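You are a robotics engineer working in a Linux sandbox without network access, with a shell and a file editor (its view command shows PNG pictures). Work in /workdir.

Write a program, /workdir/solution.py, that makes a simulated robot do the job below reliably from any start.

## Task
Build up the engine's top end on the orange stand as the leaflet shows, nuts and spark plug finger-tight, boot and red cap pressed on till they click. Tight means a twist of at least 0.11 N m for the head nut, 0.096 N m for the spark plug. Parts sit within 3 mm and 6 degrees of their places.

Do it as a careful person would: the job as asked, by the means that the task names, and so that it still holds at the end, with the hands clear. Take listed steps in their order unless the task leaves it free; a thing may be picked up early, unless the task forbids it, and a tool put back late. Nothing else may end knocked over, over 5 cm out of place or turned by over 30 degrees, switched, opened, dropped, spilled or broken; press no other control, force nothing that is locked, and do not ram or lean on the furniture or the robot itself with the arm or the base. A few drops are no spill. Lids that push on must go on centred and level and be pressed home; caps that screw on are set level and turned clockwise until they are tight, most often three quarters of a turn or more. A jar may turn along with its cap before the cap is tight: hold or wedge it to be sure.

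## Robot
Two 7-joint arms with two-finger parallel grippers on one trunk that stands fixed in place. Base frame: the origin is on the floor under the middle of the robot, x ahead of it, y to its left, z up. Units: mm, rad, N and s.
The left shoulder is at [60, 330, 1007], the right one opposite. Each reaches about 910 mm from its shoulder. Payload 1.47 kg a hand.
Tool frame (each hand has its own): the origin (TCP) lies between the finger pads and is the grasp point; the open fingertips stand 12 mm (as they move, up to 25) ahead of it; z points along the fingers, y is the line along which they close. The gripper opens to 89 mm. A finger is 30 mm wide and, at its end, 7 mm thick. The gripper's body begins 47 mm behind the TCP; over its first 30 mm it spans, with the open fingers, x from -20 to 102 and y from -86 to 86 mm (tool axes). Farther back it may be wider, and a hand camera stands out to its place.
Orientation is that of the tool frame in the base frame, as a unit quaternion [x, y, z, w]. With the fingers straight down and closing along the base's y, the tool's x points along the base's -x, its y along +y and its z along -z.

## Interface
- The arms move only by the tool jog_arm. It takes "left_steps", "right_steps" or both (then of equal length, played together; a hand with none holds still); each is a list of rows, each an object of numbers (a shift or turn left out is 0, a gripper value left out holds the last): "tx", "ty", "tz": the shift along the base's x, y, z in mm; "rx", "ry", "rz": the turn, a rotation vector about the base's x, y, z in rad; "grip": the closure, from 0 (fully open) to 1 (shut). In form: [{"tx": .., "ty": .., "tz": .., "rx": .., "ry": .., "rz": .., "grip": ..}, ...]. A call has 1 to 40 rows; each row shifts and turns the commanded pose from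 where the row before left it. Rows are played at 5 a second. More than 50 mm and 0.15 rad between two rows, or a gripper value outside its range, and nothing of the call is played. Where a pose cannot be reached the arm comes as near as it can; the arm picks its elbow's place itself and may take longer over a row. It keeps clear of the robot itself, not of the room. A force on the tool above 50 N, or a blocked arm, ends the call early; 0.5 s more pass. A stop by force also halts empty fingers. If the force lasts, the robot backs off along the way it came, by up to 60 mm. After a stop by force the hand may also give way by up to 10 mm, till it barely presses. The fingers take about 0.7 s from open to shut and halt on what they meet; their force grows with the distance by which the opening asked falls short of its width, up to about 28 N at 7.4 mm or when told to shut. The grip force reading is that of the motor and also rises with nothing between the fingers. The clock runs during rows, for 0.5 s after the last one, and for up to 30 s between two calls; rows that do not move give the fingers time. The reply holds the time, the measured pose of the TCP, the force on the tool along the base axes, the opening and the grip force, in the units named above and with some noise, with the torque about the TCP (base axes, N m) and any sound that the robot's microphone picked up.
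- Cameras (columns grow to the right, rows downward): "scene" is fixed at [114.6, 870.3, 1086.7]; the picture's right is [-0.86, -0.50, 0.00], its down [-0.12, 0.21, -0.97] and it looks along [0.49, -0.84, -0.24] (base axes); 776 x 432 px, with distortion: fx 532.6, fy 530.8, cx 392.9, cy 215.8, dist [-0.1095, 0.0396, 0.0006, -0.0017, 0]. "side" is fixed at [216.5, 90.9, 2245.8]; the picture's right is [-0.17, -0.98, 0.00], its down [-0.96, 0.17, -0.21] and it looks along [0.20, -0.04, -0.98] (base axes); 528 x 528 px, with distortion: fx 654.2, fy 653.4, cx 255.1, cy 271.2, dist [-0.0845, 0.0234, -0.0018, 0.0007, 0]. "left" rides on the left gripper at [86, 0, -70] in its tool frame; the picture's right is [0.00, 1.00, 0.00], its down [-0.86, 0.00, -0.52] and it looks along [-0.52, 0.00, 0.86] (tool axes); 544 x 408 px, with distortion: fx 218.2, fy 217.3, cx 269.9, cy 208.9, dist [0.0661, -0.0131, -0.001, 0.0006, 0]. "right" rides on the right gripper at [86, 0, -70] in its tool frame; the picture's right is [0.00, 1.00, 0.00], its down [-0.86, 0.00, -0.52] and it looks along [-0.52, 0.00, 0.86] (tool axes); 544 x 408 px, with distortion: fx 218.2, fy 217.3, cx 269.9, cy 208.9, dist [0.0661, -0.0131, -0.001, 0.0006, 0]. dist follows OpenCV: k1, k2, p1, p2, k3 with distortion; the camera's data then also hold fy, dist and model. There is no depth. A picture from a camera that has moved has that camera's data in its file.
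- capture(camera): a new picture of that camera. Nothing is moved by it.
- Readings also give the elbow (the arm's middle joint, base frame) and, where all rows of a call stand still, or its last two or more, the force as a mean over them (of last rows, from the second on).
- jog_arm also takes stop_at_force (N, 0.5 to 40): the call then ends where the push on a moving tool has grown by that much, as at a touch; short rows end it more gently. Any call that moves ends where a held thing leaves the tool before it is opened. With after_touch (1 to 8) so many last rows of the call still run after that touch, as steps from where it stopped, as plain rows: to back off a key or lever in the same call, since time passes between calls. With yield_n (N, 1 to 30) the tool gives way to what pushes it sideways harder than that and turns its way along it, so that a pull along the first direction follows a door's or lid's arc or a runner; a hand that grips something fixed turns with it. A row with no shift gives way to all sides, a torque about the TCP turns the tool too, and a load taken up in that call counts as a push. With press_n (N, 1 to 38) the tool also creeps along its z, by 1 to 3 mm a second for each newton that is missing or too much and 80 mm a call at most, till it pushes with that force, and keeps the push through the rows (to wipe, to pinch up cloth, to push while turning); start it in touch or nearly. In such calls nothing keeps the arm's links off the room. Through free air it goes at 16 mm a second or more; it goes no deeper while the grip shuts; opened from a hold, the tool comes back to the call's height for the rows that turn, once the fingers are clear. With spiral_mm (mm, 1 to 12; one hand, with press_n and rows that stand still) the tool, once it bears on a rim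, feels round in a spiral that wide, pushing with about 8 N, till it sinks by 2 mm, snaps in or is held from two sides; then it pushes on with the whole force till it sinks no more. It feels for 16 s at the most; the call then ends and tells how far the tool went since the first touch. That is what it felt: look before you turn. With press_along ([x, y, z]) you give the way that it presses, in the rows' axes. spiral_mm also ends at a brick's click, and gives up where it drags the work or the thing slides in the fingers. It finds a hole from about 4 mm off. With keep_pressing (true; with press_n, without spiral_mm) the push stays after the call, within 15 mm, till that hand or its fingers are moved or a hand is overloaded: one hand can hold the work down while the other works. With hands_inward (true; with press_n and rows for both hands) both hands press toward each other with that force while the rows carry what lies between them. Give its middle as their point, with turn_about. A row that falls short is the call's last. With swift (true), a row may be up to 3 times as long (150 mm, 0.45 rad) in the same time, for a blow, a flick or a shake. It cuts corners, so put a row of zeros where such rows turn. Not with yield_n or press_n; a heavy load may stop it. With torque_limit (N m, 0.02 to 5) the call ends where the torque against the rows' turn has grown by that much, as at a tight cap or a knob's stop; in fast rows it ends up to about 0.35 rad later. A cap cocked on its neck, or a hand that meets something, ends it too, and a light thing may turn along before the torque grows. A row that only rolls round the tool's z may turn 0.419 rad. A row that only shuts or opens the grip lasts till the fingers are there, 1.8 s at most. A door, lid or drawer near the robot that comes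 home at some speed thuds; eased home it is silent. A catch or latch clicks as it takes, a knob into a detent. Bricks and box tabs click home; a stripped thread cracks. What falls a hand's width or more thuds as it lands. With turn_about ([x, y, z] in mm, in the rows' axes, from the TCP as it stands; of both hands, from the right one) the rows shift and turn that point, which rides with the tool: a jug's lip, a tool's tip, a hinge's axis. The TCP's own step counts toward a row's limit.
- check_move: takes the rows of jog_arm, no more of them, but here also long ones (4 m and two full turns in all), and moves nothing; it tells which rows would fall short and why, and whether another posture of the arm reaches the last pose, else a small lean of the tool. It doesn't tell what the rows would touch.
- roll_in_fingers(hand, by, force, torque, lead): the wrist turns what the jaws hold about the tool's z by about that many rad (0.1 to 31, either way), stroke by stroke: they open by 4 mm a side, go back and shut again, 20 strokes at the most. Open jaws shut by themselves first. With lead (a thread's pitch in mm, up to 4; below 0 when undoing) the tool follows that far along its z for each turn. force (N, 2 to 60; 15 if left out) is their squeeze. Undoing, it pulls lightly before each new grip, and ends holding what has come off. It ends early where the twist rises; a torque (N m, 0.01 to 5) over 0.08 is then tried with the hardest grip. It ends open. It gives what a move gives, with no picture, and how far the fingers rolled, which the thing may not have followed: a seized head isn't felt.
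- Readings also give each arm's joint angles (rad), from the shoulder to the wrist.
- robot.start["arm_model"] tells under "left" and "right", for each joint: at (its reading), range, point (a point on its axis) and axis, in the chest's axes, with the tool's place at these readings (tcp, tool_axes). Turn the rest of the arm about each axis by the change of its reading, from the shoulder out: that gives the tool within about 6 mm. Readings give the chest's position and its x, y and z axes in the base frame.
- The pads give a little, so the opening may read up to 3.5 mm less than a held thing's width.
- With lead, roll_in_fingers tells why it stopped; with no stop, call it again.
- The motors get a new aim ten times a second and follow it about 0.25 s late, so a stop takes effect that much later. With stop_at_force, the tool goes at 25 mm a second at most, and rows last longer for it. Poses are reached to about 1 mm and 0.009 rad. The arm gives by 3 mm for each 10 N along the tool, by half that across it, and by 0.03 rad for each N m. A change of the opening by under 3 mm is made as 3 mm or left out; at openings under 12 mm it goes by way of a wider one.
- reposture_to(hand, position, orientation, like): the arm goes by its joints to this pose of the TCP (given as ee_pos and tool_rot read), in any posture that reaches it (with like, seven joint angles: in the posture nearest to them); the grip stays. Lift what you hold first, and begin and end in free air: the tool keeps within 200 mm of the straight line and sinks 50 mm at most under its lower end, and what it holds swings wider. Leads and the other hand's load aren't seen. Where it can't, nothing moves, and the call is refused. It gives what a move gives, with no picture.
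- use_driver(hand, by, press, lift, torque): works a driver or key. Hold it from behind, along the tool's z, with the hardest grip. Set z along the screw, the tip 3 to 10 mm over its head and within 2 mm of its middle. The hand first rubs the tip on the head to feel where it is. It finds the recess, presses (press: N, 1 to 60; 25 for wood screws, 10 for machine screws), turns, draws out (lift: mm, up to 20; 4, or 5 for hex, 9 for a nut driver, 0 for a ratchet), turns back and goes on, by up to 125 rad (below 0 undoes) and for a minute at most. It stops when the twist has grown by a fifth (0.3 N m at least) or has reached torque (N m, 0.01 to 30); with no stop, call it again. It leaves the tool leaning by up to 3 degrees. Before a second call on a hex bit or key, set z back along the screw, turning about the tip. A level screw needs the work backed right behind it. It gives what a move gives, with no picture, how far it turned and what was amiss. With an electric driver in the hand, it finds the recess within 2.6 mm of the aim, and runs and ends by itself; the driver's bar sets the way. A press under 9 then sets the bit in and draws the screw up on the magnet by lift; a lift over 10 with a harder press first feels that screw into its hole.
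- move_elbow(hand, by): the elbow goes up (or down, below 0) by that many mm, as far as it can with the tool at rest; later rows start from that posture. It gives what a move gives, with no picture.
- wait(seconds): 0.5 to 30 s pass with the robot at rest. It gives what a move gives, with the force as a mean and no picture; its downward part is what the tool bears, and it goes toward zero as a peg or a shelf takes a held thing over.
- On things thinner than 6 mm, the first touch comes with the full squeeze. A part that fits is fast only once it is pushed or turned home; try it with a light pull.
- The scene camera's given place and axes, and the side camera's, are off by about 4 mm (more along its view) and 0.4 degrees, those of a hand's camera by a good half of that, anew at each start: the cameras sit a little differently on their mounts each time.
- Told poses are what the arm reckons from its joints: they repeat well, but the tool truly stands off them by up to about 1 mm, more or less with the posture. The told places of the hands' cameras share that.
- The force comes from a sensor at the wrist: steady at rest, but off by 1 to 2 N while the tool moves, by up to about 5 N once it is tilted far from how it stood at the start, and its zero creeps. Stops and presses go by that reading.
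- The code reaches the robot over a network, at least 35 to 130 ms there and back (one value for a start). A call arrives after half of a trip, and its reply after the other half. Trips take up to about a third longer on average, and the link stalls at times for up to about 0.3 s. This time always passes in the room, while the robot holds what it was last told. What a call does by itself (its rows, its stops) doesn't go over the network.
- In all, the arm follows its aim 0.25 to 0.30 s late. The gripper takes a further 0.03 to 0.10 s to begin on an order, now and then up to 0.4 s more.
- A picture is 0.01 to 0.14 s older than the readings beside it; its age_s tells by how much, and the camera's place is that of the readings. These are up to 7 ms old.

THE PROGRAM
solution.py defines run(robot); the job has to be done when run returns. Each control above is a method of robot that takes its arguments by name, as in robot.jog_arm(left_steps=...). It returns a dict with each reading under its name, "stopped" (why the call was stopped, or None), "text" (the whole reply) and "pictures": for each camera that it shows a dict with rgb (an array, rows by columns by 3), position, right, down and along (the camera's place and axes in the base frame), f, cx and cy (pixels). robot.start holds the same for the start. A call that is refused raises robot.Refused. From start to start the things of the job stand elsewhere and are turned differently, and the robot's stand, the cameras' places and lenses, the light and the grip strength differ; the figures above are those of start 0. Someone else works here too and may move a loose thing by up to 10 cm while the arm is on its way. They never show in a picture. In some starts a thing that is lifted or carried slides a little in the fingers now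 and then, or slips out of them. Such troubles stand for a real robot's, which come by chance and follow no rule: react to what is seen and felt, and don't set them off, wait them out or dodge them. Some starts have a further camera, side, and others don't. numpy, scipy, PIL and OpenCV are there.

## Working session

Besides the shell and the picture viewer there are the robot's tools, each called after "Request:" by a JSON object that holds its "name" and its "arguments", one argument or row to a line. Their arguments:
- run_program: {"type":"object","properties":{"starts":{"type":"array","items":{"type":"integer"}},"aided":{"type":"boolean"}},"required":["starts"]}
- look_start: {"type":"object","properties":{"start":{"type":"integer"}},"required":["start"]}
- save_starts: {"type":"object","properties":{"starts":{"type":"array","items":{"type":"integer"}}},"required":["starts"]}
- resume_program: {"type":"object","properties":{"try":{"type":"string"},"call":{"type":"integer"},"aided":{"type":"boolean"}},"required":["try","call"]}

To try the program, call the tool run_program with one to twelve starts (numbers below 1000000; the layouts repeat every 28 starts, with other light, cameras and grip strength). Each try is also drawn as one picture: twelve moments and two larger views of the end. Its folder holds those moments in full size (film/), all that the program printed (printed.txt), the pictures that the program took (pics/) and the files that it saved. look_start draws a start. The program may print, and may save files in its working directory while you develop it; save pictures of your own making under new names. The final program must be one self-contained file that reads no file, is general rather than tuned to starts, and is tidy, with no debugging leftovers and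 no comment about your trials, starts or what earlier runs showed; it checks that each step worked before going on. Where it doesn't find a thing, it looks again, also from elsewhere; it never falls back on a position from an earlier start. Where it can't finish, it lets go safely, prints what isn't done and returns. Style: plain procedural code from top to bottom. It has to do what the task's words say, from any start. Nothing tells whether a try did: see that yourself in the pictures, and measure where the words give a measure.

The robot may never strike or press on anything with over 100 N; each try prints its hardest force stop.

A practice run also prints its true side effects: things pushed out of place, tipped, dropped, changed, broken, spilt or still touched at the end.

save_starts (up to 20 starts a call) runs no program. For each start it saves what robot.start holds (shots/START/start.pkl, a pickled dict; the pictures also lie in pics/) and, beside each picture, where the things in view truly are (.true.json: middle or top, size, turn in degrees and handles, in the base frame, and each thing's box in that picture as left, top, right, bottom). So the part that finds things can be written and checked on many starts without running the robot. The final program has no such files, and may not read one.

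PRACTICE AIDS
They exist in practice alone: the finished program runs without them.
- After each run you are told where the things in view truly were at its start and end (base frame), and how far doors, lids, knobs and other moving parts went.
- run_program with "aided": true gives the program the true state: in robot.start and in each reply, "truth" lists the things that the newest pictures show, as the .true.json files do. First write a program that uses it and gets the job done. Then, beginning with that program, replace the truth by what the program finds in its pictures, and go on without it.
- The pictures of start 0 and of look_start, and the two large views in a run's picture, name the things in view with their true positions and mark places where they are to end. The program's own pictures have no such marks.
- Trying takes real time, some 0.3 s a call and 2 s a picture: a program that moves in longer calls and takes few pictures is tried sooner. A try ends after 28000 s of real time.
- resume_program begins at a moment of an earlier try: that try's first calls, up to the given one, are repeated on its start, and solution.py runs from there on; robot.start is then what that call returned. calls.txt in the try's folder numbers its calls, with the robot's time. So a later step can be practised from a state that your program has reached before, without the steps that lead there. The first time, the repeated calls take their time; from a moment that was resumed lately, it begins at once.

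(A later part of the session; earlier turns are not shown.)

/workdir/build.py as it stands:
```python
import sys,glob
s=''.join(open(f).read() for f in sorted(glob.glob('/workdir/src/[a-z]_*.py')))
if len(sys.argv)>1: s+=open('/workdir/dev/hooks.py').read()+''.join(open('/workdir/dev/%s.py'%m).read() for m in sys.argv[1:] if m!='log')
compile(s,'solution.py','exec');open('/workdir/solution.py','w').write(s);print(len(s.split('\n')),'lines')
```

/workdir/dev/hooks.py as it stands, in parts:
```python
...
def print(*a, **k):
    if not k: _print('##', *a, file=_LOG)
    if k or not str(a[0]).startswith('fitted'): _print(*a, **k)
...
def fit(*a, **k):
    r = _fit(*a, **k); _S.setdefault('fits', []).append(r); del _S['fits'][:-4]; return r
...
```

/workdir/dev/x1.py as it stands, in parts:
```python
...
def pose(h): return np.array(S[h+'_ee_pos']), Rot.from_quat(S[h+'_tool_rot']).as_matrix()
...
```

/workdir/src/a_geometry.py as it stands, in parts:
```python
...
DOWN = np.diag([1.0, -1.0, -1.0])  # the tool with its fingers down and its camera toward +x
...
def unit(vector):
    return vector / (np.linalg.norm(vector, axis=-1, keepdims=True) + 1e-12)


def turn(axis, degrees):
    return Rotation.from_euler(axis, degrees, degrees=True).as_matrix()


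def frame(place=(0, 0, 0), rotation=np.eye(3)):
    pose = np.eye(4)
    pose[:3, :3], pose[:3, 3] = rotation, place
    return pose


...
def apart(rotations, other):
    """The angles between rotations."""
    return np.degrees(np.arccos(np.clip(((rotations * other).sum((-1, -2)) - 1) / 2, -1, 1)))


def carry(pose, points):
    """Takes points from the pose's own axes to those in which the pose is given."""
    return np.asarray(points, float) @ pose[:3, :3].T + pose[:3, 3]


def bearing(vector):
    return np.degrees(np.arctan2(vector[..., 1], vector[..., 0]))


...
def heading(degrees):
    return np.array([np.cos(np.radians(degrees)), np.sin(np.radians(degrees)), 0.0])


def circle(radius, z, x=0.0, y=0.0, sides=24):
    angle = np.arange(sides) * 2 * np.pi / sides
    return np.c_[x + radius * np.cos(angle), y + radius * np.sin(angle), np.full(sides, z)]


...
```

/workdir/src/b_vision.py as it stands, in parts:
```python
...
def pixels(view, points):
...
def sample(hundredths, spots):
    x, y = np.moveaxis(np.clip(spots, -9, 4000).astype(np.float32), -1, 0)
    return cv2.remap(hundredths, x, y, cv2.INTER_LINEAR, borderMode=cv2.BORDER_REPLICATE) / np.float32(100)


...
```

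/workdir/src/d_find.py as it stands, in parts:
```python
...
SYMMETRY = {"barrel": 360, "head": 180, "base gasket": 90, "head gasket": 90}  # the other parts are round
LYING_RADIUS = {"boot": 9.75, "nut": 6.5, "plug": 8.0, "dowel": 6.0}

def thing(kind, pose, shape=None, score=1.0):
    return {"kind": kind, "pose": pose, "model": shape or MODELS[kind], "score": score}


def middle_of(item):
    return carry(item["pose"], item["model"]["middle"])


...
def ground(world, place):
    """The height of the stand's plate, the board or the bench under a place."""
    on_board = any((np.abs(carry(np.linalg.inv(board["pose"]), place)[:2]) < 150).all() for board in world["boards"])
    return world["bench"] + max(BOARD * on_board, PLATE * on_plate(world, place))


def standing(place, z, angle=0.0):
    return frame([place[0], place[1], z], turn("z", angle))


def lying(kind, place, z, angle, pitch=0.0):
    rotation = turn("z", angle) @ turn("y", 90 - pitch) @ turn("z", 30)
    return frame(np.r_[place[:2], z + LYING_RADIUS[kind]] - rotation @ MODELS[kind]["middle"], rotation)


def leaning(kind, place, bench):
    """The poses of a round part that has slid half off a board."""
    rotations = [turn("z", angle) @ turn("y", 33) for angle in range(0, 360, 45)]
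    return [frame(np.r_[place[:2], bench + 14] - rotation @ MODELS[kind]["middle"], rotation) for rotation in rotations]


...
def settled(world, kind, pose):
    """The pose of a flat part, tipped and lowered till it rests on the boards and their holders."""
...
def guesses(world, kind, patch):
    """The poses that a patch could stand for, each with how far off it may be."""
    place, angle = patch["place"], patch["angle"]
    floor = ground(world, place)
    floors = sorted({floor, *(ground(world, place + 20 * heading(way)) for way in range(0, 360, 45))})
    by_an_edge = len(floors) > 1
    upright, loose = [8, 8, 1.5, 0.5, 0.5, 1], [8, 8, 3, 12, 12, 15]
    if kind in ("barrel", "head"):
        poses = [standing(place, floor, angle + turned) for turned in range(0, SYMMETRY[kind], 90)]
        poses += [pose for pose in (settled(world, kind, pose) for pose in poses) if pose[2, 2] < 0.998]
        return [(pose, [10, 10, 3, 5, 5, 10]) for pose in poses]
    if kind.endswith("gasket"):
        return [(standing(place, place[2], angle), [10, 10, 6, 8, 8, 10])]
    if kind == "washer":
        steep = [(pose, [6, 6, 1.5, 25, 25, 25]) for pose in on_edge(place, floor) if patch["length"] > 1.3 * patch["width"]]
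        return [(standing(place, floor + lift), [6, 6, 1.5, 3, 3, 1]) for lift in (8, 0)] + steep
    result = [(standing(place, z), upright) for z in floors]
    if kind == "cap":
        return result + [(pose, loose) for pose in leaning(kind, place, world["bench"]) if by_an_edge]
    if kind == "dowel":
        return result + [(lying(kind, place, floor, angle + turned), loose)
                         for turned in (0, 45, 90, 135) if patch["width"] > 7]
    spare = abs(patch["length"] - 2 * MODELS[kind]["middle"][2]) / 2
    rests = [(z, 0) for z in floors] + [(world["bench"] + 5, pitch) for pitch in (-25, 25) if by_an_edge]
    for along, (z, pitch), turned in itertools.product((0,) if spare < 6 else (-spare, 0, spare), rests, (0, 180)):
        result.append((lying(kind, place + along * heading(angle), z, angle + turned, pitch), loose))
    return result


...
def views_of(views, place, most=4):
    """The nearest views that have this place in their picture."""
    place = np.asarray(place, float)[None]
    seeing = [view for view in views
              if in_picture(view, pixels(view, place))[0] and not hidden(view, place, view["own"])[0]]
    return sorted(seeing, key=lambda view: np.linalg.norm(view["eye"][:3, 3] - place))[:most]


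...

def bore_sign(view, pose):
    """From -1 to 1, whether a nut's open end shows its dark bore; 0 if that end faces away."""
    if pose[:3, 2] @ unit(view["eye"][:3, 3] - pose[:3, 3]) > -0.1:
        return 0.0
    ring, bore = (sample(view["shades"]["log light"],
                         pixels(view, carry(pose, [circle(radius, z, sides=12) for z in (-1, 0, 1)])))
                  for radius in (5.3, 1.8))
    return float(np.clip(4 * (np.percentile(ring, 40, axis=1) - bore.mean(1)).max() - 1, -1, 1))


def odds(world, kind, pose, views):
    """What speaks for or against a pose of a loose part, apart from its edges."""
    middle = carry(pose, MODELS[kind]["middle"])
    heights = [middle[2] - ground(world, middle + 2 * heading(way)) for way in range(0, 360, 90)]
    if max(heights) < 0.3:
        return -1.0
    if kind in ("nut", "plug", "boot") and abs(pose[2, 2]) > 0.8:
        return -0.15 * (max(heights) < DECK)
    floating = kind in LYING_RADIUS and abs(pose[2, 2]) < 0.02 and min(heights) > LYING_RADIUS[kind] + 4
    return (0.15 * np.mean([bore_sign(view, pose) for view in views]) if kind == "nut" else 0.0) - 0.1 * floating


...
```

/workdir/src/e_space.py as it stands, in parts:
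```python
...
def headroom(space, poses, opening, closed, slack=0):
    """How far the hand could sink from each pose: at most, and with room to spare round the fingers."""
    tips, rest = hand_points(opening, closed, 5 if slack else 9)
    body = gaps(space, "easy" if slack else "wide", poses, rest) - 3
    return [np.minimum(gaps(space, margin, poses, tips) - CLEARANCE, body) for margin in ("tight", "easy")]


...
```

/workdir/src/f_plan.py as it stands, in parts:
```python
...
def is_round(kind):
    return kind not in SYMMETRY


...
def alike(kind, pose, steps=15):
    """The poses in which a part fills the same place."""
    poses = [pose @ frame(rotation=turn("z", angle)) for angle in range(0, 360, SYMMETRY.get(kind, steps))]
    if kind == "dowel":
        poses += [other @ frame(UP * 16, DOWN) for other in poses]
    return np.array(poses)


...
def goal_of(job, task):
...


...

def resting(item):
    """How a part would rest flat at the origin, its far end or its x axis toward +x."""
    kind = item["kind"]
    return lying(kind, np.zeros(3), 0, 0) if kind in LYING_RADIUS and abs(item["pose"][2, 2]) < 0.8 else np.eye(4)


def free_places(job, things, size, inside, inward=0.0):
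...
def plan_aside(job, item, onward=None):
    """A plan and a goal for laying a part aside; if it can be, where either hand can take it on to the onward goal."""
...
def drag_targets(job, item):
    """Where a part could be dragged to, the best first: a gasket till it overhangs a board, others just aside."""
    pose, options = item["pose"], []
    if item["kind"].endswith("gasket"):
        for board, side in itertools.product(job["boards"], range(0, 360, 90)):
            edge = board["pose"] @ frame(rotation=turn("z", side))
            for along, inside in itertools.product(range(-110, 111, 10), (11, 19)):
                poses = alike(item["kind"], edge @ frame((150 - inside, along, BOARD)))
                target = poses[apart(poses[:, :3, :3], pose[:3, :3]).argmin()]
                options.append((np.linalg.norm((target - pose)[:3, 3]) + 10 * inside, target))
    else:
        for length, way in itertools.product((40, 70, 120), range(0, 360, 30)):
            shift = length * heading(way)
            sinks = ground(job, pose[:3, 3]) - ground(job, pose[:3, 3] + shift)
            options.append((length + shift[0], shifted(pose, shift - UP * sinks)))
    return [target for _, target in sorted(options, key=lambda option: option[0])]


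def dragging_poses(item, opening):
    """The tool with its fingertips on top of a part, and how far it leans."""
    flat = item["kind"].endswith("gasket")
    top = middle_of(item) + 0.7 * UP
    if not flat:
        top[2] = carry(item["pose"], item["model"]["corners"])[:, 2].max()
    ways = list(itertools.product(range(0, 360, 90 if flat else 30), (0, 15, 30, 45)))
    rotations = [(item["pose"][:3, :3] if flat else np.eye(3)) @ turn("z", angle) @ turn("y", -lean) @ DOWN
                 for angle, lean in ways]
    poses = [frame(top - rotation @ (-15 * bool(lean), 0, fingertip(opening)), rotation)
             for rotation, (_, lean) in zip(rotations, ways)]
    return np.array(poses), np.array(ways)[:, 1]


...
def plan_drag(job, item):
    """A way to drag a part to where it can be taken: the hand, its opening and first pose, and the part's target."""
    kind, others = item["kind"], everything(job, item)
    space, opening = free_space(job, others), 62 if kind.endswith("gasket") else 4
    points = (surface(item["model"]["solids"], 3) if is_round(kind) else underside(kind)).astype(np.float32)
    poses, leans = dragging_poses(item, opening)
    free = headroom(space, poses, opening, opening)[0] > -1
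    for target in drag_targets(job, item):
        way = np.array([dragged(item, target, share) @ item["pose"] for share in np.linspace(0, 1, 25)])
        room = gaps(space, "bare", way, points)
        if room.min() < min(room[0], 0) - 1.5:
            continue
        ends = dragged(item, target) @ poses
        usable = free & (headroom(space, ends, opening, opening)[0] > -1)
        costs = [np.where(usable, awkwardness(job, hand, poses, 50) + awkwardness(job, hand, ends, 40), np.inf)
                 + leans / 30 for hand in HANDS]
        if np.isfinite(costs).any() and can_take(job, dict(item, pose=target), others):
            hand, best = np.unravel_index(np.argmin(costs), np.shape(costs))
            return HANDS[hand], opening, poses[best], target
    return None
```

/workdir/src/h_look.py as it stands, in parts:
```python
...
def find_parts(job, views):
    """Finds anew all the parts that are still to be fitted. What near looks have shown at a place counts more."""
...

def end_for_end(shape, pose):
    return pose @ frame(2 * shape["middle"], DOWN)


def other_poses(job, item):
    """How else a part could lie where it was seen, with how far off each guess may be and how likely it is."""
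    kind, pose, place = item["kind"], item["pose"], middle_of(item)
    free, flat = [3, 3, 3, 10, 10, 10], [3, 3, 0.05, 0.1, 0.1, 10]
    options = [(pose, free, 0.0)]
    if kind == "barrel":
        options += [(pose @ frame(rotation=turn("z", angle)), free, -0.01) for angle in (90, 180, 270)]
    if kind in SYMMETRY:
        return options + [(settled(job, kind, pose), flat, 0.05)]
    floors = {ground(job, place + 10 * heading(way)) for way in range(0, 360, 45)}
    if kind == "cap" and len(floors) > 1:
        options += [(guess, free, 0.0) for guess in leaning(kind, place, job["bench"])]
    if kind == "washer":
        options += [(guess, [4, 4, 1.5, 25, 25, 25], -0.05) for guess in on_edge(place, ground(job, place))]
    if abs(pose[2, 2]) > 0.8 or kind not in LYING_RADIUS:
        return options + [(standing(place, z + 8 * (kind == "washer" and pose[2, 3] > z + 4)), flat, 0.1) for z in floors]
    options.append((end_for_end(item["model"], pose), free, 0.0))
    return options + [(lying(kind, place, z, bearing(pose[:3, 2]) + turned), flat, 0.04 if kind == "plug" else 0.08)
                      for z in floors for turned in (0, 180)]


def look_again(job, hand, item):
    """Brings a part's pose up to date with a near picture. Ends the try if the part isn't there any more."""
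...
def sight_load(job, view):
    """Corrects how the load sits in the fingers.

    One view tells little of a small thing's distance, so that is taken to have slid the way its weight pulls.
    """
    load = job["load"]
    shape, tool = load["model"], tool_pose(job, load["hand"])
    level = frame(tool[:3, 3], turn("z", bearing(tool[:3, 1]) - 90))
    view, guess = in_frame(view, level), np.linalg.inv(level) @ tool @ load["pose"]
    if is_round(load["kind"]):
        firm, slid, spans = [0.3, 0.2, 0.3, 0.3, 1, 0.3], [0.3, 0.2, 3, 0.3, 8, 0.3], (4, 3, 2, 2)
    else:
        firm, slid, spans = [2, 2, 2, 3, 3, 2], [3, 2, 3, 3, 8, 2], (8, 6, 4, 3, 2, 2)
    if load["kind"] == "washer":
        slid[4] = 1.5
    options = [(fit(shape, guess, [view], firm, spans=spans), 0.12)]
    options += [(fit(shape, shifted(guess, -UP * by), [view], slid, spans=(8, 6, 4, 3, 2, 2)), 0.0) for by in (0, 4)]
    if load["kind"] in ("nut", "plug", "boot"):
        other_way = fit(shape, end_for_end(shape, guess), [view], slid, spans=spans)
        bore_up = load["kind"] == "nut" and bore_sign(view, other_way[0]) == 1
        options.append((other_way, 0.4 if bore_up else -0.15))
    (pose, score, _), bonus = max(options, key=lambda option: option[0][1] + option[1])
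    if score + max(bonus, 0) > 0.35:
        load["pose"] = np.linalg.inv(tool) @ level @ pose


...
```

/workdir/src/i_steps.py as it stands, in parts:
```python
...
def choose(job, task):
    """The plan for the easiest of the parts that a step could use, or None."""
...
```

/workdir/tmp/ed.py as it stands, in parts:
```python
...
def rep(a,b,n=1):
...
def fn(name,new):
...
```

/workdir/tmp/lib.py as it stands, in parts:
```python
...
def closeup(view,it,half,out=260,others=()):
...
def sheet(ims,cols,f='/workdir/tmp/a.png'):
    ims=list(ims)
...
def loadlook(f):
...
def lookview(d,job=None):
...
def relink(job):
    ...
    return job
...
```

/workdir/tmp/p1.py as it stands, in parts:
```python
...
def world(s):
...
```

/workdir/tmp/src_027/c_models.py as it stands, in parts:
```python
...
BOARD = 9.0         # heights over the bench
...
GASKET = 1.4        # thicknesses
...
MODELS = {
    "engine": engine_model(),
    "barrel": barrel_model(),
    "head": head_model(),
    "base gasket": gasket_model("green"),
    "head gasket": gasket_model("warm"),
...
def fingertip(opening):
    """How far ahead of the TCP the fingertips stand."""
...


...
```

```bash
cd /workdir/tmp; cat ed.py | head -30; cat > e34.py <<'E'
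from ed import *
rep('LYING_RADIUS = {"boot": 9.75, "nut": 6.5, "plug": 8.0, "dowel": 6.0}','LYING_RADIUS = {"boot": 9.75, "nut": 6.5, "plug": 8.0, "dowel": 6.0, "cap": 15.4}\nBORES = {"nut": (5.3, 1.8), "cap": (14.0, 10.5)}  # radii on the rim of the open end and inside it')
rep('''def leaning(kind, place, bench):''','''def end_for_end(shape, pose):
    return pose @ frame(2 * shape["middle"], DOWN)


def leaning(kind, place, bench):''')
rep('''def end_for_end(shape, pose):
    return pose @ frame(2 * shape["middle"], DOWN)


def other_poses''','def other_poses')
rep('''        return [(standing(place, place[2], angle), [10, 10, 6, 8, 8, 10])]
''','''        pose = standing(place, place[2], angle)
        return [(pose, [10, 10, 6, 8, 8, 10]), (settled(world, kind, pose), [10, 10, 0.1, 0.2, 0.2, 10])]
''')
rep('''        return result + [(pose, loose) for pose in leaning(kind, place, world["bench"]) if by_an_edge]
''','''        result += [(pose, loose) for pose in leaning(kind, place, world["bench"]) if by_an_edge]
        result += [(lying(kind, place, floor, angle + turned), upright[:5] + [20]) for turned in (0, 45, 90, 135)]
        return result + [(end_for_end(MODELS[kind], pose), spread) for pose, spread in result]
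''')
fn('bore_sign','''def bore_sign(view, kind, pose):
    """From -1 to 1, whether a part's open end shows dark inside its rim; 0 if that end faces away."""
    if pose[:3, 2] @ unit(view["eye"][:3, 3] - pose[:3, 3]) > -0.1:
        return 0.0
    ring, bore = (sample(view["shades"]["log light"],
                         pixels(view, carry(pose, [circle(radius, z, sides=12) for z in (-1, 0, 1)])))
                  for radius in BORES[kind])
    if kind == "cap":
        return float(np.clip(5 * np.percentile(ring - bore, 70, axis=1).max() - 2, -1, 1))
    return float(np.clip(4 * (np.percentile(ring, 40, axis=1) - bore.mean(1)).max() - 1, -1, 1))
''')
rep('''    return (0.15 * np.mean([bore_sign(view, pose) for view in views]) if kind == "nut" else 0.0) - 0.1 * floating
''','''    open_end = np.mean([bore_sign(view, kind, pose) for view in views]) if kind in BORES else 0.0
    return 0.15 * open_end - 0.1 * floating - 0.04 * (kind == "cap" and pose[2, 2] < 0.8)
''')
rep('bore_sign(view, other_way[0]) == 1','bore_sign(view, "nut", other_way[0]) == 1')
rep('''    if kind == "cap" and len(floors) > 1:
        options += [(guess, free, 0.0) for guess in leaning(kind, place, job["bench"])]
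''','''    if kind == "cap":
        options += [(guess, free, 0.0) for guess in leaning(kind, place, job["bench"]) if len(floors) > 1]
        options += [(standing(place, z), flat, 0.1) for z in floors]
        options += [(lying(kind, place, z, bearing(pose[:3, 2])), flat, 0.08) for z in floors if abs(pose[2, 2]) < 0.8]
        return options + [(end_for_end(item["model"], guess), spread, bonus) for guess, spread, bonus in options]
''')
fn('resting','''def resting(item):
    """How a part would rest at the origin: upright if it stands so now, else on its side with its top toward +x."""
    kind, rise = item["kind"], item["pose"][2, 2]
    stands = kind not in LYING_RADIUS or (abs(rise) if kind == "dowel" else rise) > 0.8
    return np.eye(4) if stands else lying(kind, np.zeros(3), 0, 0)
''')
E
python e34.py
cat > c3.py <<'E'
from f1 import *
def show(c): return '%s z%s s%.2f'%(middle_of(c).round(),c['pose'][:3,2].round(2),c['score'])
for s,n0 in ((151,21),(155,17),(156,19)):
    D=[loadlook('../runs/042_start%d/look%03d.pkl'%(s,n)) for n in range(n0,n0+12)];V=[lookview(d) for d in D]
    job=relink(D[0]['job']);job['mistakes']=[];t=time.time()
    find_parts(job,V[:10]);c=[p for p in job['parts'] if p['kind']=='cap'][0];print(s,show(c),time.time()-t)
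    for v in V[10:]:
        look=lambda job,hand: v
        import lib;lib.look=look
        look_again(job,'left',c);print('  again',show(c))
    task=job['to do'][0];t=time.time();plan=choose(job,task);print(' direct',plan and plan['cost'],time.time()-t)
    if not plan:
        plan,goal=plan_aside(job,c,goal_of(job,task));print(' aside',plan and (plan['cost'],plan['hand'],plan['pose'][:3,2],plan['release'][:3,2],plan['release'][:3,3],len(goal['targets'])),time.time()-t)
E
OMP_NUM_THREADS=1 python c3.py
```

```text
import glob
def rep(a,b,n=1):
    F=[f for f in sorted(glob.glob('/workdir/src/*.py'))+['/workdir/dev/hooks.py'] if a in open(f).read()]
    assert len(F)==1 and open(F[0]).read().count(a)==n,(F,a[:70],[open(f).read().count(a) for f in F])
    s=open(F[0]).read();open(F[0],'w').write(s.replace(a,b))
def fn(name,new):
    "replace a whole top-level function"
    import re
    for f in sorted(glob.glob('/workdir/src/*.py')):
        s=open(f).read();m=re.search(r'^def %s\(.*?(?=\n\n\n\S|\n\n# ---|\n*\Z)'%name,s,re.S|re.M)
        if m:
            open(f,'w').write(s[:m.start()]+new.strip('\n')+s[m.end():] if new.strip() else s[:m.start()]+s[m.end():].lstrip('\n'));return
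    raise KeyError(name)
151 [542. 294. 758.] z[-0.  0. -1.] s0.91 8.229862928390503
  again [541. 294. 756.] z[-0.  0. -1.] s0.93
  again [541. 294. 756.] z[ 0.  0. -1.] s0.94
 direct None 0.20036721229553223
 aside (np.float64(9.35447592087553), 'left', array([ 0.22, -0.14, -0.97]), array([ 0.6 , -0.77, -0.22]), array([ 499.92, -157.24,  772.46]), 1) 1.6865270137786865
155 [429.  72. 748.] z[-0.  0.  1.] s0.73 7.790570020675659
  again [429.  72. 749.] z[-0.02 -0.    1.  ] s0.97
  again [429.  73. 747.] z[-0. -0.  1.] s0.96
 direct 1.4159282119060763 0.21582508087158203
156 [515. 343. 763.] z[0.93 0.37 0.  ] s0.78 7.540537118911743
  again [514. 344. 763.] z[0.96 0.27 0.04] s0.68
  again [514. 343. 764.] z[0.98 0.2  0.  ] s0.57
 direct None 0.10849380493164062
 aside (np.float64(3.596250891315854), 'left', array([-0.05,  0.25, -0.97]), array([-0.26, -0.  , -0.97]), array([426.84, 349.26, 785.96]), 1) 0.5498011112213135
```

```bash
cd /workdir/tmp; cat > c4.py <<'E'
from f1 import *
s,n0=155,17
D=[loadlook('../runs/042_start%d/look%03d.pkl'%(s,n)) for n in range(n0,n0+12)];V=[lookview(d) for d in D]
job=relink(D[0]['job']);print(job['bench'],job['engine']['pose'][:3,3],ground(job,np.array([429,72,0.])))
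p=standing([429,72.5],job['bench']);vs=views_of(V[:10],[429,72,747],3)+V[10:]
for q in (p,end_for_end(MODELS['cap'],p)):
    r,sc,_=fit(MODELS['cap'],q,vs,[3,3,.05,.1,.1,10]);print(r[:3,3],sc,[bore_sign(v,'cap',r) for v in vs],odds(job,'cap',r,vs))
ims=[closeup(v,thing('cap',r),35,250) for v in vs];sheet(ims,5)
E
OMP_NUM_THREADS=1 python c4.py
```

```text
740.4471968393432 [576.67  22.77 740.45] 740.4471968393432
[428.9   73.   740.47] 0.7463369297419098 [0.0, 0.0, 0.0, 0.0, 0.0] 0.0
[428.9   72.99 753.97] 0.7463369297419098 [-0.6399997472763062, -0.9450000524520874, 1.0, 1.0, 1.0] 0.002450006008148188
```

```bash
cd /workdir/tmp; cat > e35.py <<'E'
from ed import *
rep('np.clip(5 * np.percentile(ring - bore, 70, axis=1).max() - 2, -1, 1)','np.clip(5 * np.percentile(ring - bore, 70, axis=1).max() - 2.5, -0.3, 1)')
rep(''' - 0.1 * floating - 0.04 * (kind == "cap" and pose[2, 2] < 0.8)''',''' - 0.1 * floating''')
rep('''        for board, side in itertools.product(job["boards"], range(0, 360, 90)):
            edge = board["pose"] @ frame(rotation=turn("z", side))
            for along, inside in itertools.product(range(-110, 111, 10), (11, 19)):
                poses = alike(item["kind"], edge @ frame((150 - inside, along, BOARD)))
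                target = poses[apart(poses[:, :3, :3], pose[:3, :3]).argmin()]
                options.append((np.linalg.norm((target - pose)[:3, 3]) + 10 * inside, target))
''','''        for board, side, along in itertools.product(job["boards"], range(0, 360, 90), range(-140, 141, 20)):
            target = frame(carry(board["pose"], turn("z", side) @ (140, along, BOARD)), pose[:3, :3])
            options.append((np.linalg.norm((target - pose)[:3, 3]), target))
''')
fn('dragging_poses','''def dragging_poses(item, opening):
    """The tool with its fingertips in a gasket's bore or on top of another part, and how far it leans."""
    flat = item["kind"].endswith("gasket")
    top = np.r_[middle_of(item)[:2], carry(item["pose"], item["model"]["corners"])[:, 2].max() - GASKET * flat]
    ways = list(itertools.product(range(0, 360, 30), (0, 15, 30, 45)))
    poses = [frame(top - 15 * flat * heading(angle), turn("z", angle) @ turn("y", -lean) @ DOWN)
             @ frame((15 * (flat or lean > 0), 0, -fingertip(opening))) for angle, lean in ways]
    return np.array(poses), np.array(ways)[:, 1]
''')
rep('''62 if kind.endswith("gasket") else 4''','''26 if kind.endswith("gasket") else 4''')
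rep('''        usable = free & (headroom(space, ends, opening, opening)[0] > -1)
''','''        leads = (poses[:, :3, 0] @ unit((target - item["pose"])[:3, 3]) < 0) | (leans == 0) | is_round(kind)
        usable = free & leads & (headroom(space, ends, opening, opening)[0] > -2)
''')
rep('''    free = headroom(space, poses, opening, opening)[0] > -1''','''    free = headroom(space, poses, opening, opening)[0] > -2''')
E
python e35.py; OMP_NUM_THREADS=1 python c3.py; cat ../dev/hooks.py | cut -c1-220
```

```text
151 [542. 294. 758.] z[-0.  0. -1.] s0.91 8.926269054412842
  again [541. 294. 756.] z[-0.  0. -1.] s0.93
  again [541. 294. 756.] z[ 0.  0. -1.] s0.94
 direct None 0.20570898056030273
 aside (np.float64(9.35447592087553), 'left', array([ 0.22, -0.14, -0.97]), array([ 0.6 , -0.77, -0.22]), array([ 499.92, -157.24,  772.46]), 1) 1.8334228992462158
155 [429.  72. 748.] z[ 0. -0. -1.] s0.73 9.207972049713135
  again [429.  72. 749.] z[ 0.02  0.   -1.  ] s0.97
  again [429.  73. 747.] z[ 0.  0. -1.] s0.96
 direct None 0.19129276275634766
 aside (np.float64(5.195707877123541), 'left', array([ 0.26,  0.03, -0.97]), array([ 0.48, -0.84, -0.26]), array([ 459.97, -143.9 ,  774.21]), 1) 1.9621021747589111
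156 [515. 343. 763.] z[0.93 0.37 0.  ] s0.78 8.054725885391235
  again [514. 344. 763.] z[0.96 0.27 0.04] s0.68
  again [514. 343. 764.] z[0.98 0.2  0.  ] s0.57
 direct None 0.1123814582824707
 aside (np.float64(3.596250891315854), 'left', array([-0.05,  0.25, -0.97]), array([-0.26, -0.  , -0.97]), array([426.84, 349.26, 785.96]), 1) 0.5583779811859131

# ======== DEV ========
import pickle as _pk, time as _time, traceback as _tb
np.set_printoptions(precision=1, suppress=True, linewidth=220)
_LOG = open('log.txt', 'a', buffering=1); _S = {'n': 0, 'depth': 0, 'looks': 0, 'truth': {}, 'T0': _time.time()}
_NAMES = {'barrel': 'cylinder barrel', 'head': 'cylinder head', 'nut': 'head nut', 'washer': 'copper washer', 'dowel': 'hollow dowel', 'plug': 'spark plug', 'boot': 'plug boot', 'cap': 'filler cap', 'engine': 'crankcase'
def _log(*a): print(' ' * _S['depth'], *a, file=_LOG)
_print = print
def print(*a, **k):
    if not k: _print('##', *a, file=_LOG)
    if k or not str(a[0]).startswith('fitted'): _print(*a, **k)
def _slim(x):
    if isinstance(x, dict): return {k: _slim(v) for k, v in x.items() if k not in ('robot', 'pictures', 'views', 'arm_model', 'shades')} if 'solids' not in x else x
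    if isinstance(x, list): return [_slim(v) for v in x]
    return x
def _true(kind, place):
    c = [t for t in _S['truth'].get('now', []) if t['name'] == _NAMES.get(kind, kind)]
    if not c: return ''
    t = min(c, key=lambda t: np.linalg.norm(t['centre'] - place)); return 'T%s y%d t%d' % (np.array(t['centre']), t['yaw'], t['tilt'])
def _pose(p): return '%s az%.1f tilt%.1f' % (p[:3, 3], bearing(p[:3, 2] if abs(p[2, 2]) < .8 else p[:3, 0]), np.degrees(np.arccos(np.clip(p[2, 2], -1, 1))))
_call = call
def call(job, control, **a):
    r = _call(job, control, **a); _S['job'] = job
    if 'truth' in r: _S['truth']['now'] = r['truth']
    h = a.get('hand') or a.get('camera') or ('left' if 'left_steps' in a else 'right'); n = job['now']
    if control != 'capture':
        x = ' | '.join(l for l in r['text'].split('\n') if not l.startswith(('left_', 'right_', 'time', 'chest', 'left joints', 'right joints', 'truth'))).split('; the commanded')[0]
        p = tool_pose(job, h)
        _log('.%.0f %s %s%d' % (n['time'], h[0], control[0], len(a.get(h + '_steps', ''))), p[:3, 3], 'ln%.0f tw%.0f' % (np.degrees(np.arccos(np.clip(-p[2, 2], -1, 1))), twist(job['shoulders'][h], p)), 'F', n[h + '_ft_fo
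    return r
_snapshot = snapshot
def snapshot(job, hand):
    s = _snapshot(job, hand); _S['looks'] += 1
    st = _tb.extract_stack(); why = [f.name for f in st if f.name in ('sweep', 'find_stand', 'look_again', 'line_up', 'check_seat', 'slide_stand', 'screw_down')]
    pic = dict(s['picture'], rgb=cv2.imencode('.png', s['picture']['rgb'])[1])
    _pk.dump(dict(shot=dict(s, picture=pic), job=_slim(job), why=why, truth=_S['truth'].get('now'), item=_slim(_S.get('item'))), open('look%03d.pkl' % _S['looks'], 'wb'))
    _log('look', _S['looks'], why[-1:])
    return s
def _wrap(name, before=None, after=None):
    f = globals()[name]
    def g(*a, **k):
        if before: before(*a, **k)
        _S['depth'] += 1
        try: r = f(*a, **k)
        finally: _S['depth'] -= 1
        if after: after(r, *a, **k)
        return r
    globals()[name] = g
_fit = fit
def fit(*a, **k):
    r = _fit(*a, **k); _S.setdefault('fits', []).append(r); del _S['fits'][:-4]; return r
def _parts(job):
    for it in job['parts']: _log('  ', it['kind'], '%.2f' % it['score'], middle_of(it), _pose(it['pose']).split('] ')[1])
_wrap('survey', None, lambda r, job: (_log('SURVEY', _pose(job['engine']['pose']), job['now']['time']), _parts(job), _pk.dump(_slim(job), open('world.pkl', 'wb'))))
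_wrap('search', lambda job, v=(): _log('search', {k: lacking(job, k) for k in WANTED if lacking(job, k)}))
_wrap('do_step', lambda job, t: (_log('STEP', len(STEPS) - len(job['to do']), t['kind'], 't', job['now']['time'], 'real %.0f' % (_time.time() - _S['T0'])), _pk.dump(_slim(job), open('step%02d.pkl' % (len(STEPS) - len(job
_wrap('look_again', lambda job, h, it: (_S.update(item=it), _S.update(was=middle_of(it))), lambda r, job, h, it: _log('again', it['kind'], '%.2f' % it['score'], middle_of(it), _pose(it['pose']).split('] ')[1], 'd', middl
_wrap('best_plan', None, lambda r, job, it, *a: _log('plan', it['kind'], r and '%s c%.1f %s op%.0f w%.0f' % (r['hand'], r['cost'], r['pose'][:3, 3], r['opening'], r['width'])))
_wrap('sight_load', lambda job, v: _S.update(was=job['load']['pose']), lambda r, job, v: _log('load', '/'.join('%.2f' % f[1] for f in _S['fits'][-3:]), 'd', carry(job['load']['pose'], job['load']['model']['middle']) - ca
_wrap('sight_engine', None, lambda r, job, *a: _log('engine %.2f %.2f' % _S['fits'][-1][1:], _pose(job['engine']['pose']), 'raw', _pose(_S['fits'][-1][0])))
_wrap('seen_at', None, lambda r, job, k, seat, v: _log('seen', k, ['%.2f/%.2f' % f[1:] for f in _S['fits'][-2:]], r and '%s %s' % ((r['pose'] - seat)[:3, 3], _pose(r['pose']).split('] ')[1]), _true(k, (job['engine']['pos
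_wrap('lower', lambda job, t, z, d: _log('lower to %.1f drop %.1f' % (z, d)), lambda r, *a: _log('lowered', r))
_wrap('slip_on', lambda job, z, d: _log('lower to %.1f slip' % z), lambda r, *a: _log('lowered', r))
_wrap('push_on', lambda job, t, z: _log('lower to %.1f' % z), lambda r, *a: _log('lowered', r))
_wrap('falls_short', None, lambda r, job, h, p: r and _log('SHORT', job['robot'].check_move(**{h + '_steps': rows_along(p, 3.0)[:40]})['text'][:230], _pose(p[-1])))
_wrap('feel_board', None, lambda r, job: _log('board error %.1f' % r, job['bench']))
_wrap('stroke', None, lambda r, *a: _log('stroke', r and np.array(r) * [1, 100]))
for _n in ('untangle', 'make_room', 'set_aside', 'slide_stand', 'screw_down', 'lay_down', 'press_home', 'drag', 'rub_home', 'unhook'): _wrap(_n, lambda *a, _n=_n: _log(_n.upper()))
```

```bash
cd /workdir/tmp; BODY='
do_step(job, task); print("OK cap")
job["to do"].pop(0)
KIND = "%s"
g = [p for p in job["parts"] if p["kind"] == KIND][0]
t = STEPS[3] if KIND == "base gasket" else dict(STEPS[3], kind=KIND)
places = free_places(job, everything(job, g), 48, 55)
T = []
for p in places:
    for a in %s: T.append(standing(p, job["bench"] + BOARD, a))
goal = dict(goal_aside(job, g), targets=np.array(T).reshape(-1, 4, 4))
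plan = best_plan(job, g, goal); print(len(places), plan and plan["cost"])
pick(job, plan, goal); lay_down(job, goal)
do_step(job, t); print("OK gasket")
'
python mkres.py 042_start151 look021 "$(printf "$BODY" "head gasket" "(20,110,200,290)")" 042_start155 look017 "$(printf "$BODY" "base gasket" "(50,140,230,320)")" 042_start156 look019 "$(printf "$BODY" "head gasket" "(75,165,255,345)")"; cd ..; python build.py resume
```

```text
042_start151 call ['94', '161.8', 's', 'jog_arm'] 161.8
042_start155 call ['68', '113.9', 's', 'jog_arm'] 113.9
042_start156 call ['76', '114.0', 's', 'capture'] 114.0
2396 lines
```

Request:
{"name": "resume_program", "arguments": {
  "try": "042_start151",
  "call": 94,
  "aided": true
}}

```text
start 151: the program crashed; ended at 334 s after 103 calls; force stops 0; side effects: none; picture: runs/043_start151/film.png
truly, at the start (base frame, mm): crankcase middle [716.0, 75.0, 823.0], turned -97.0 degrees; base gasket middle [639.0, 421.0, 756.0], turned -174.0 degrees; cylinder barrel middle [695.0, 313.0, 779.0], turned -1.0 degrees; hollow dowel middle [494.0, 437.0, 757.0], turned -117.0 degrees; hollow dowel middle [632.0, 185.0, 748.0], turned -174.0 degrees; hollow dowel middle [688.0, 511.0, 746.0], turned 3.0 degrees; hollow dowel middle [753.0, 215.0, 757.0], turned 133.0 degrees; head gasket middle [757.0, -328.0, 751.0], turned 163.0 degrees; cylinder head middle [710.0, -122.0, 762.0], turned -144.0 degrees; copper washer middle [598.0, -82.0, 758.0], turned -89.0 degrees; copper washer middle [599.0, -142.0, 758.0], turned -89.0 degrees; copper washer middle [600.0, -202.0, 758.0], turned -89.0 degrees; copper washer middle [602.0, -262.0, 758.0], turned -89.0 degrees; head nut middle [556.0, 120.0, 746.0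], turned -63.0 degrees; head nut middle [560.0, -150.0, 755.0], turned 87.0 degrees; head nut middle [515.0, -262.0, 755.0], turned -84.0 degrees
truly, at the end (base frame, mm): crankcase middle [648.0, 91.0, 823.0], turned -97.0 degrees; base gasket middle [639.0, 421.0, 756.0], turned -174.0 degrees; cylinder barrel middle [695.0, 313.0, 779.0], turned -1.0 degrees; hollow dowel middle [494.0, 437.0, 757.0], turned -117.0 degrees; hollow dowel middle [632.0, 185.0, 748.0], turned -174.0 degrees; hollow dowel middle [688.0, 511.0, 746.0], turned 3.0 degrees; hollow dowel middle [753.0, 215.0, 757.0], turned 133.0 degrees; head gasket middle [757.0, -328.0, 751.0], turned 163.0 degrees; cylinder head middle [710.0, -122.0, 762.0], turned -144.0 degrees; copper washer middle [598.0, -82.0, 758.0], turned -89.0 degrees; copper washer middle [599.0, -142.0, 758.0], turned -89.0 degrees; copper washer middle [600.0, -202.0, 758.0], turned -89.0 degrees; copper washer middle [602.0, -262.0, 758.0], turned -89.0 degrees; head nut middle [515.0, -113.0, 755.0], turned 0.0 degrees; head nut middle [560.0, -150.0, 755.0], turned 87.0 degrees; head nut middle [515.0, -262.0, 755.0], turned -84.0 degrees
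the cap can't be taken as it lies; trying again
the cap can't be taken as it lies; trying again
the cap can't be taken as it lies; trying again
OK cap
0 None
Traceback (most recent call last):
  File "solution.py", line 2394, in run
    try: exec(body, globals(), dict(job=job, task=task))
         ~~~~^^^^^^^^^^^^^^^^^^^^^^^^^^^^^^^^^^^^^^^^^^^
  File "<string>", line 13, in <module>
  File "solution.py", line 1818, in pick
    plan = approach(job, plan, goal)
  File "solution.py", line 1789, in approach
    item, height = plan["item"], 60
                   ~~~~^^^^^^^^
TypeError: 'NoneType' object is not subscriptable
```

Request:
{"name": "resume_program", "arguments": {
  "try": "042_start155",
  "call": 68,
  "aided": true
}}

```text
start 155: the program crashed; ended at 216 s after 73 calls; force stops 0; side effects: none; picture: runs/044_start155/film.png
truly, at the start (base frame, mm): crankcase middle [559.0, 22.0, 823.0], turned -86.0 degrees; base gasket middle [566.0, 351.0, 756.0], turned -12.0 degrees; cylinder barrel middle [620.0, 180.0, 779.0], turned -97.0 degrees; hollow dowel middle [431.0, 450.0, 748.0], turned 117.0 degrees; hollow dowel middle [533.0, 151.0, 757.0], turned -170.0 degrees; hollow dowel middle [381.0, 388.0, 748.0], turned -74.0 degrees; hollow dowel middle [633.0, 437.0, 757.0], turned -179.0 degrees; head gasket middle [661.0, -334.0, 755.0], turned 174.0 degrees; cylinder head middle [620.0, -184.0, 762.0], turned 54.0 degrees; copper washer middle [505.0, -132.0, 758.0], turned -90.0 degrees; copper washer middle [505.0, -192.0, 758.0], turned -90.0 degrees; copper washer middle [505.0, -252.0, 758.0], turned -90.0 degrees; copper washer middle [505.0, -312.0, 758.0], turned -90.0 degrees; head nut middle [440.0,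 35.0, 746.0], turned -46.0 degrees; head nut middle [444.0, -325.0, 755.0], turned -102.0 degrees; head nut middle [380.0, -404.0, 746.0], turned -63.0 degrees
truly, at the end (base frame, mm): crankcase middle [559.0, 22.0, 823.0], turned -86.0 degrees; base gasket middle [566.0, 351.0, 756.0], turned -12.0 degrees; cylinder barrel middle [620.0, 180.0, 779.0], turned -97.0 degrees; hollow dowel middle [431.0, 450.0, 748.0], turned 117.0 degrees; hollow dowel middle [533.0, 151.0, 757.0], turned -170.0 degrees; hollow dowel middle [381.0, 388.0, 748.0], turned -74.0 degrees; hollow dowel middle [633.0, 437.0, 757.0], turned -179.0 degrees; head gasket middle [661.0, -334.0, 755.0], turned 174.0 degrees; cylinder head middle [620.0, -184.0, 762.0], turned 54.0 degrees; copper washer middle [505.0, -132.0, 758.0], turned -90.0 degrees; copper washer middle [505.0, -192.0, 758.0], turned -90.0 degrees; copper washer middle [505.0, -252.0, 758.0], turned -90.0 degrees; copper washer middle [505.0, -312.0, 758.0], turned -90.0 degrees; head nut middle [440.0, 35.0, 746.0], turned -46.0 degrees; head nut middle [444.0, -325.0, 755.0], turned -102.0 degrees; head nut middle [380.0, -404.0, 746.0], turned -63.0 degrees
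OK cap
0 None
Traceback (most recent call last):
  File "solution.py", line 2394, in run
    try: exec(body, globals(), dict(job=job, task=task))
         ~~~~^^^^^^^^^^^^^^^^^^^^^^^^^^^^^^^^^^^^^^^^^^^
  File "<string>", line 13, in <module>
  File "solution.py", line 1818, in pick
    plan = approach(job, plan, goal)
  File "solution.py", line 1789, in approach
    item, height = plan["item"], 60
                   ~~~~^^^^^^^^
TypeError: 'NoneType' object is not subscriptable
```

Request:
{"name": "resume_program", "arguments": {
  "try": "042_start156",
  "call": 76,
  "aided": true
}}

```text
start 156: the program crashed; ended at 403 s after 207 calls; force stops 0; side effects: none; picture: runs/045_start156/film.png
truly, at the start (base frame, mm): crankcase middle [604.0, 121.0, 823.0], turned -92.0 degrees; base gasket middle [615.0, 467.0, 758.0], turned -90.0 degrees; cylinder barrel middle [593.0, 288.0, 779.0], turned -71.0 degrees; hollow dowel middle [383.0, 400.0, 748.0], turned -21.0 degrees; hollow dowel middle [539.0, 449.0, 757.0], turned -29.0 degrees; hollow dowel middle [597.0, 391.0, 757.0], turned -156.0 degrees; hollow dowel middle [501.0, 336.0, 757.0], turned -11.0 degrees; head gasket middle [674.0, -245.0, 751.0], turned 158.0 degrees; cylinder head middle [597.0, -90.0, 762.0], turned -139.0 degrees; copper washer middle [503.0, -33.0, 758.0], turned -93.0 degrees; copper washer middle [500.0, -93.0, 758.0], turned -93.0 degrees; copper washer middle [497.0, -153.0, 758.0], turned -93.0 degrees; copper washer middle [494.0, -213.0, 758.0], turned -93.0 degrees; head nut middle [444.0, 173.0, 746.0], turned 126.0 degrees; head nut middle [386.0, -76.0, 755.0], turned 54.0 degrees; head nut middle [418.0, -213.0, 756.0], turned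 -14.0 degrees
truly, at the end (base frame, mm): crankcase middle [604.0, 121.0, 823.0], turned -92.0 degrees; base gasket middle [615.0, 467.0, 758.0], turned -90.0 degrees; cylinder barrel middle [593.0, 288.0, 779.0], turned -71.0 degrees; hollow dowel middle [383.0, 400.0, 748.0], turned -21.0 degrees; hollow dowel middle [539.0, 449.0, 757.0], turned -29.0 degrees; hollow dowel middle [597.0, 391.0, 757.0], turned -156.0 degrees; hollow dowel middle [501.0, 336.0, 757.0], turned -11.0 degrees; head gasket middle [674.0, -245.0, 751.0], turned 158.0 degrees; cylinder head middle [597.0, -90.0, 762.0], turned -139.0 degrees; copper washer middle [503.0, -33.0, 758.0], turned -93.0 degrees; copper washer middle [500.0, -93.0, 758.0], turned -93.0 degrees; copper washer middle [497.0, -153.0, 758.0], turned -93.0 degrees; copper washer middle [494.0, -213.0, 758.0], turned -93.0 degrees; head nut middle [444.0, 173.0, 746.0], turned 126.0 degrees; head nut middle [386.0, -76.0, 755.0], turned 54.0 degrees; head nut middle [418.0, -213.0, 756.0], turned -13.0 degrees
the cap can't be taken as it lies; trying again
the cap doesn't go into its place; trying again
the arm was stopped on its way; trying again
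the arm was stopped on its way; trying again
OK cap
0 None
Traceback (most recent call last):
  File "solution.py", line 2394, in run
    try: exec(body, globals(), dict(job=job, task=task))
         ~~~~^^^^^^^^^^^^^^^^^^^^^^^^^^^^^^^^^^^^^^^^^^^
  File "<string>", line 13, in <module>
  File "solution.py", line 1818, in pick
    plan = approach(job, plan, goal)
  File "solution.py", line 1789, in approach
    item, height = plan["item"], 60
                   ~~~~^^^^^^^^
TypeError: 'NoneType' object is not subscriptable
```

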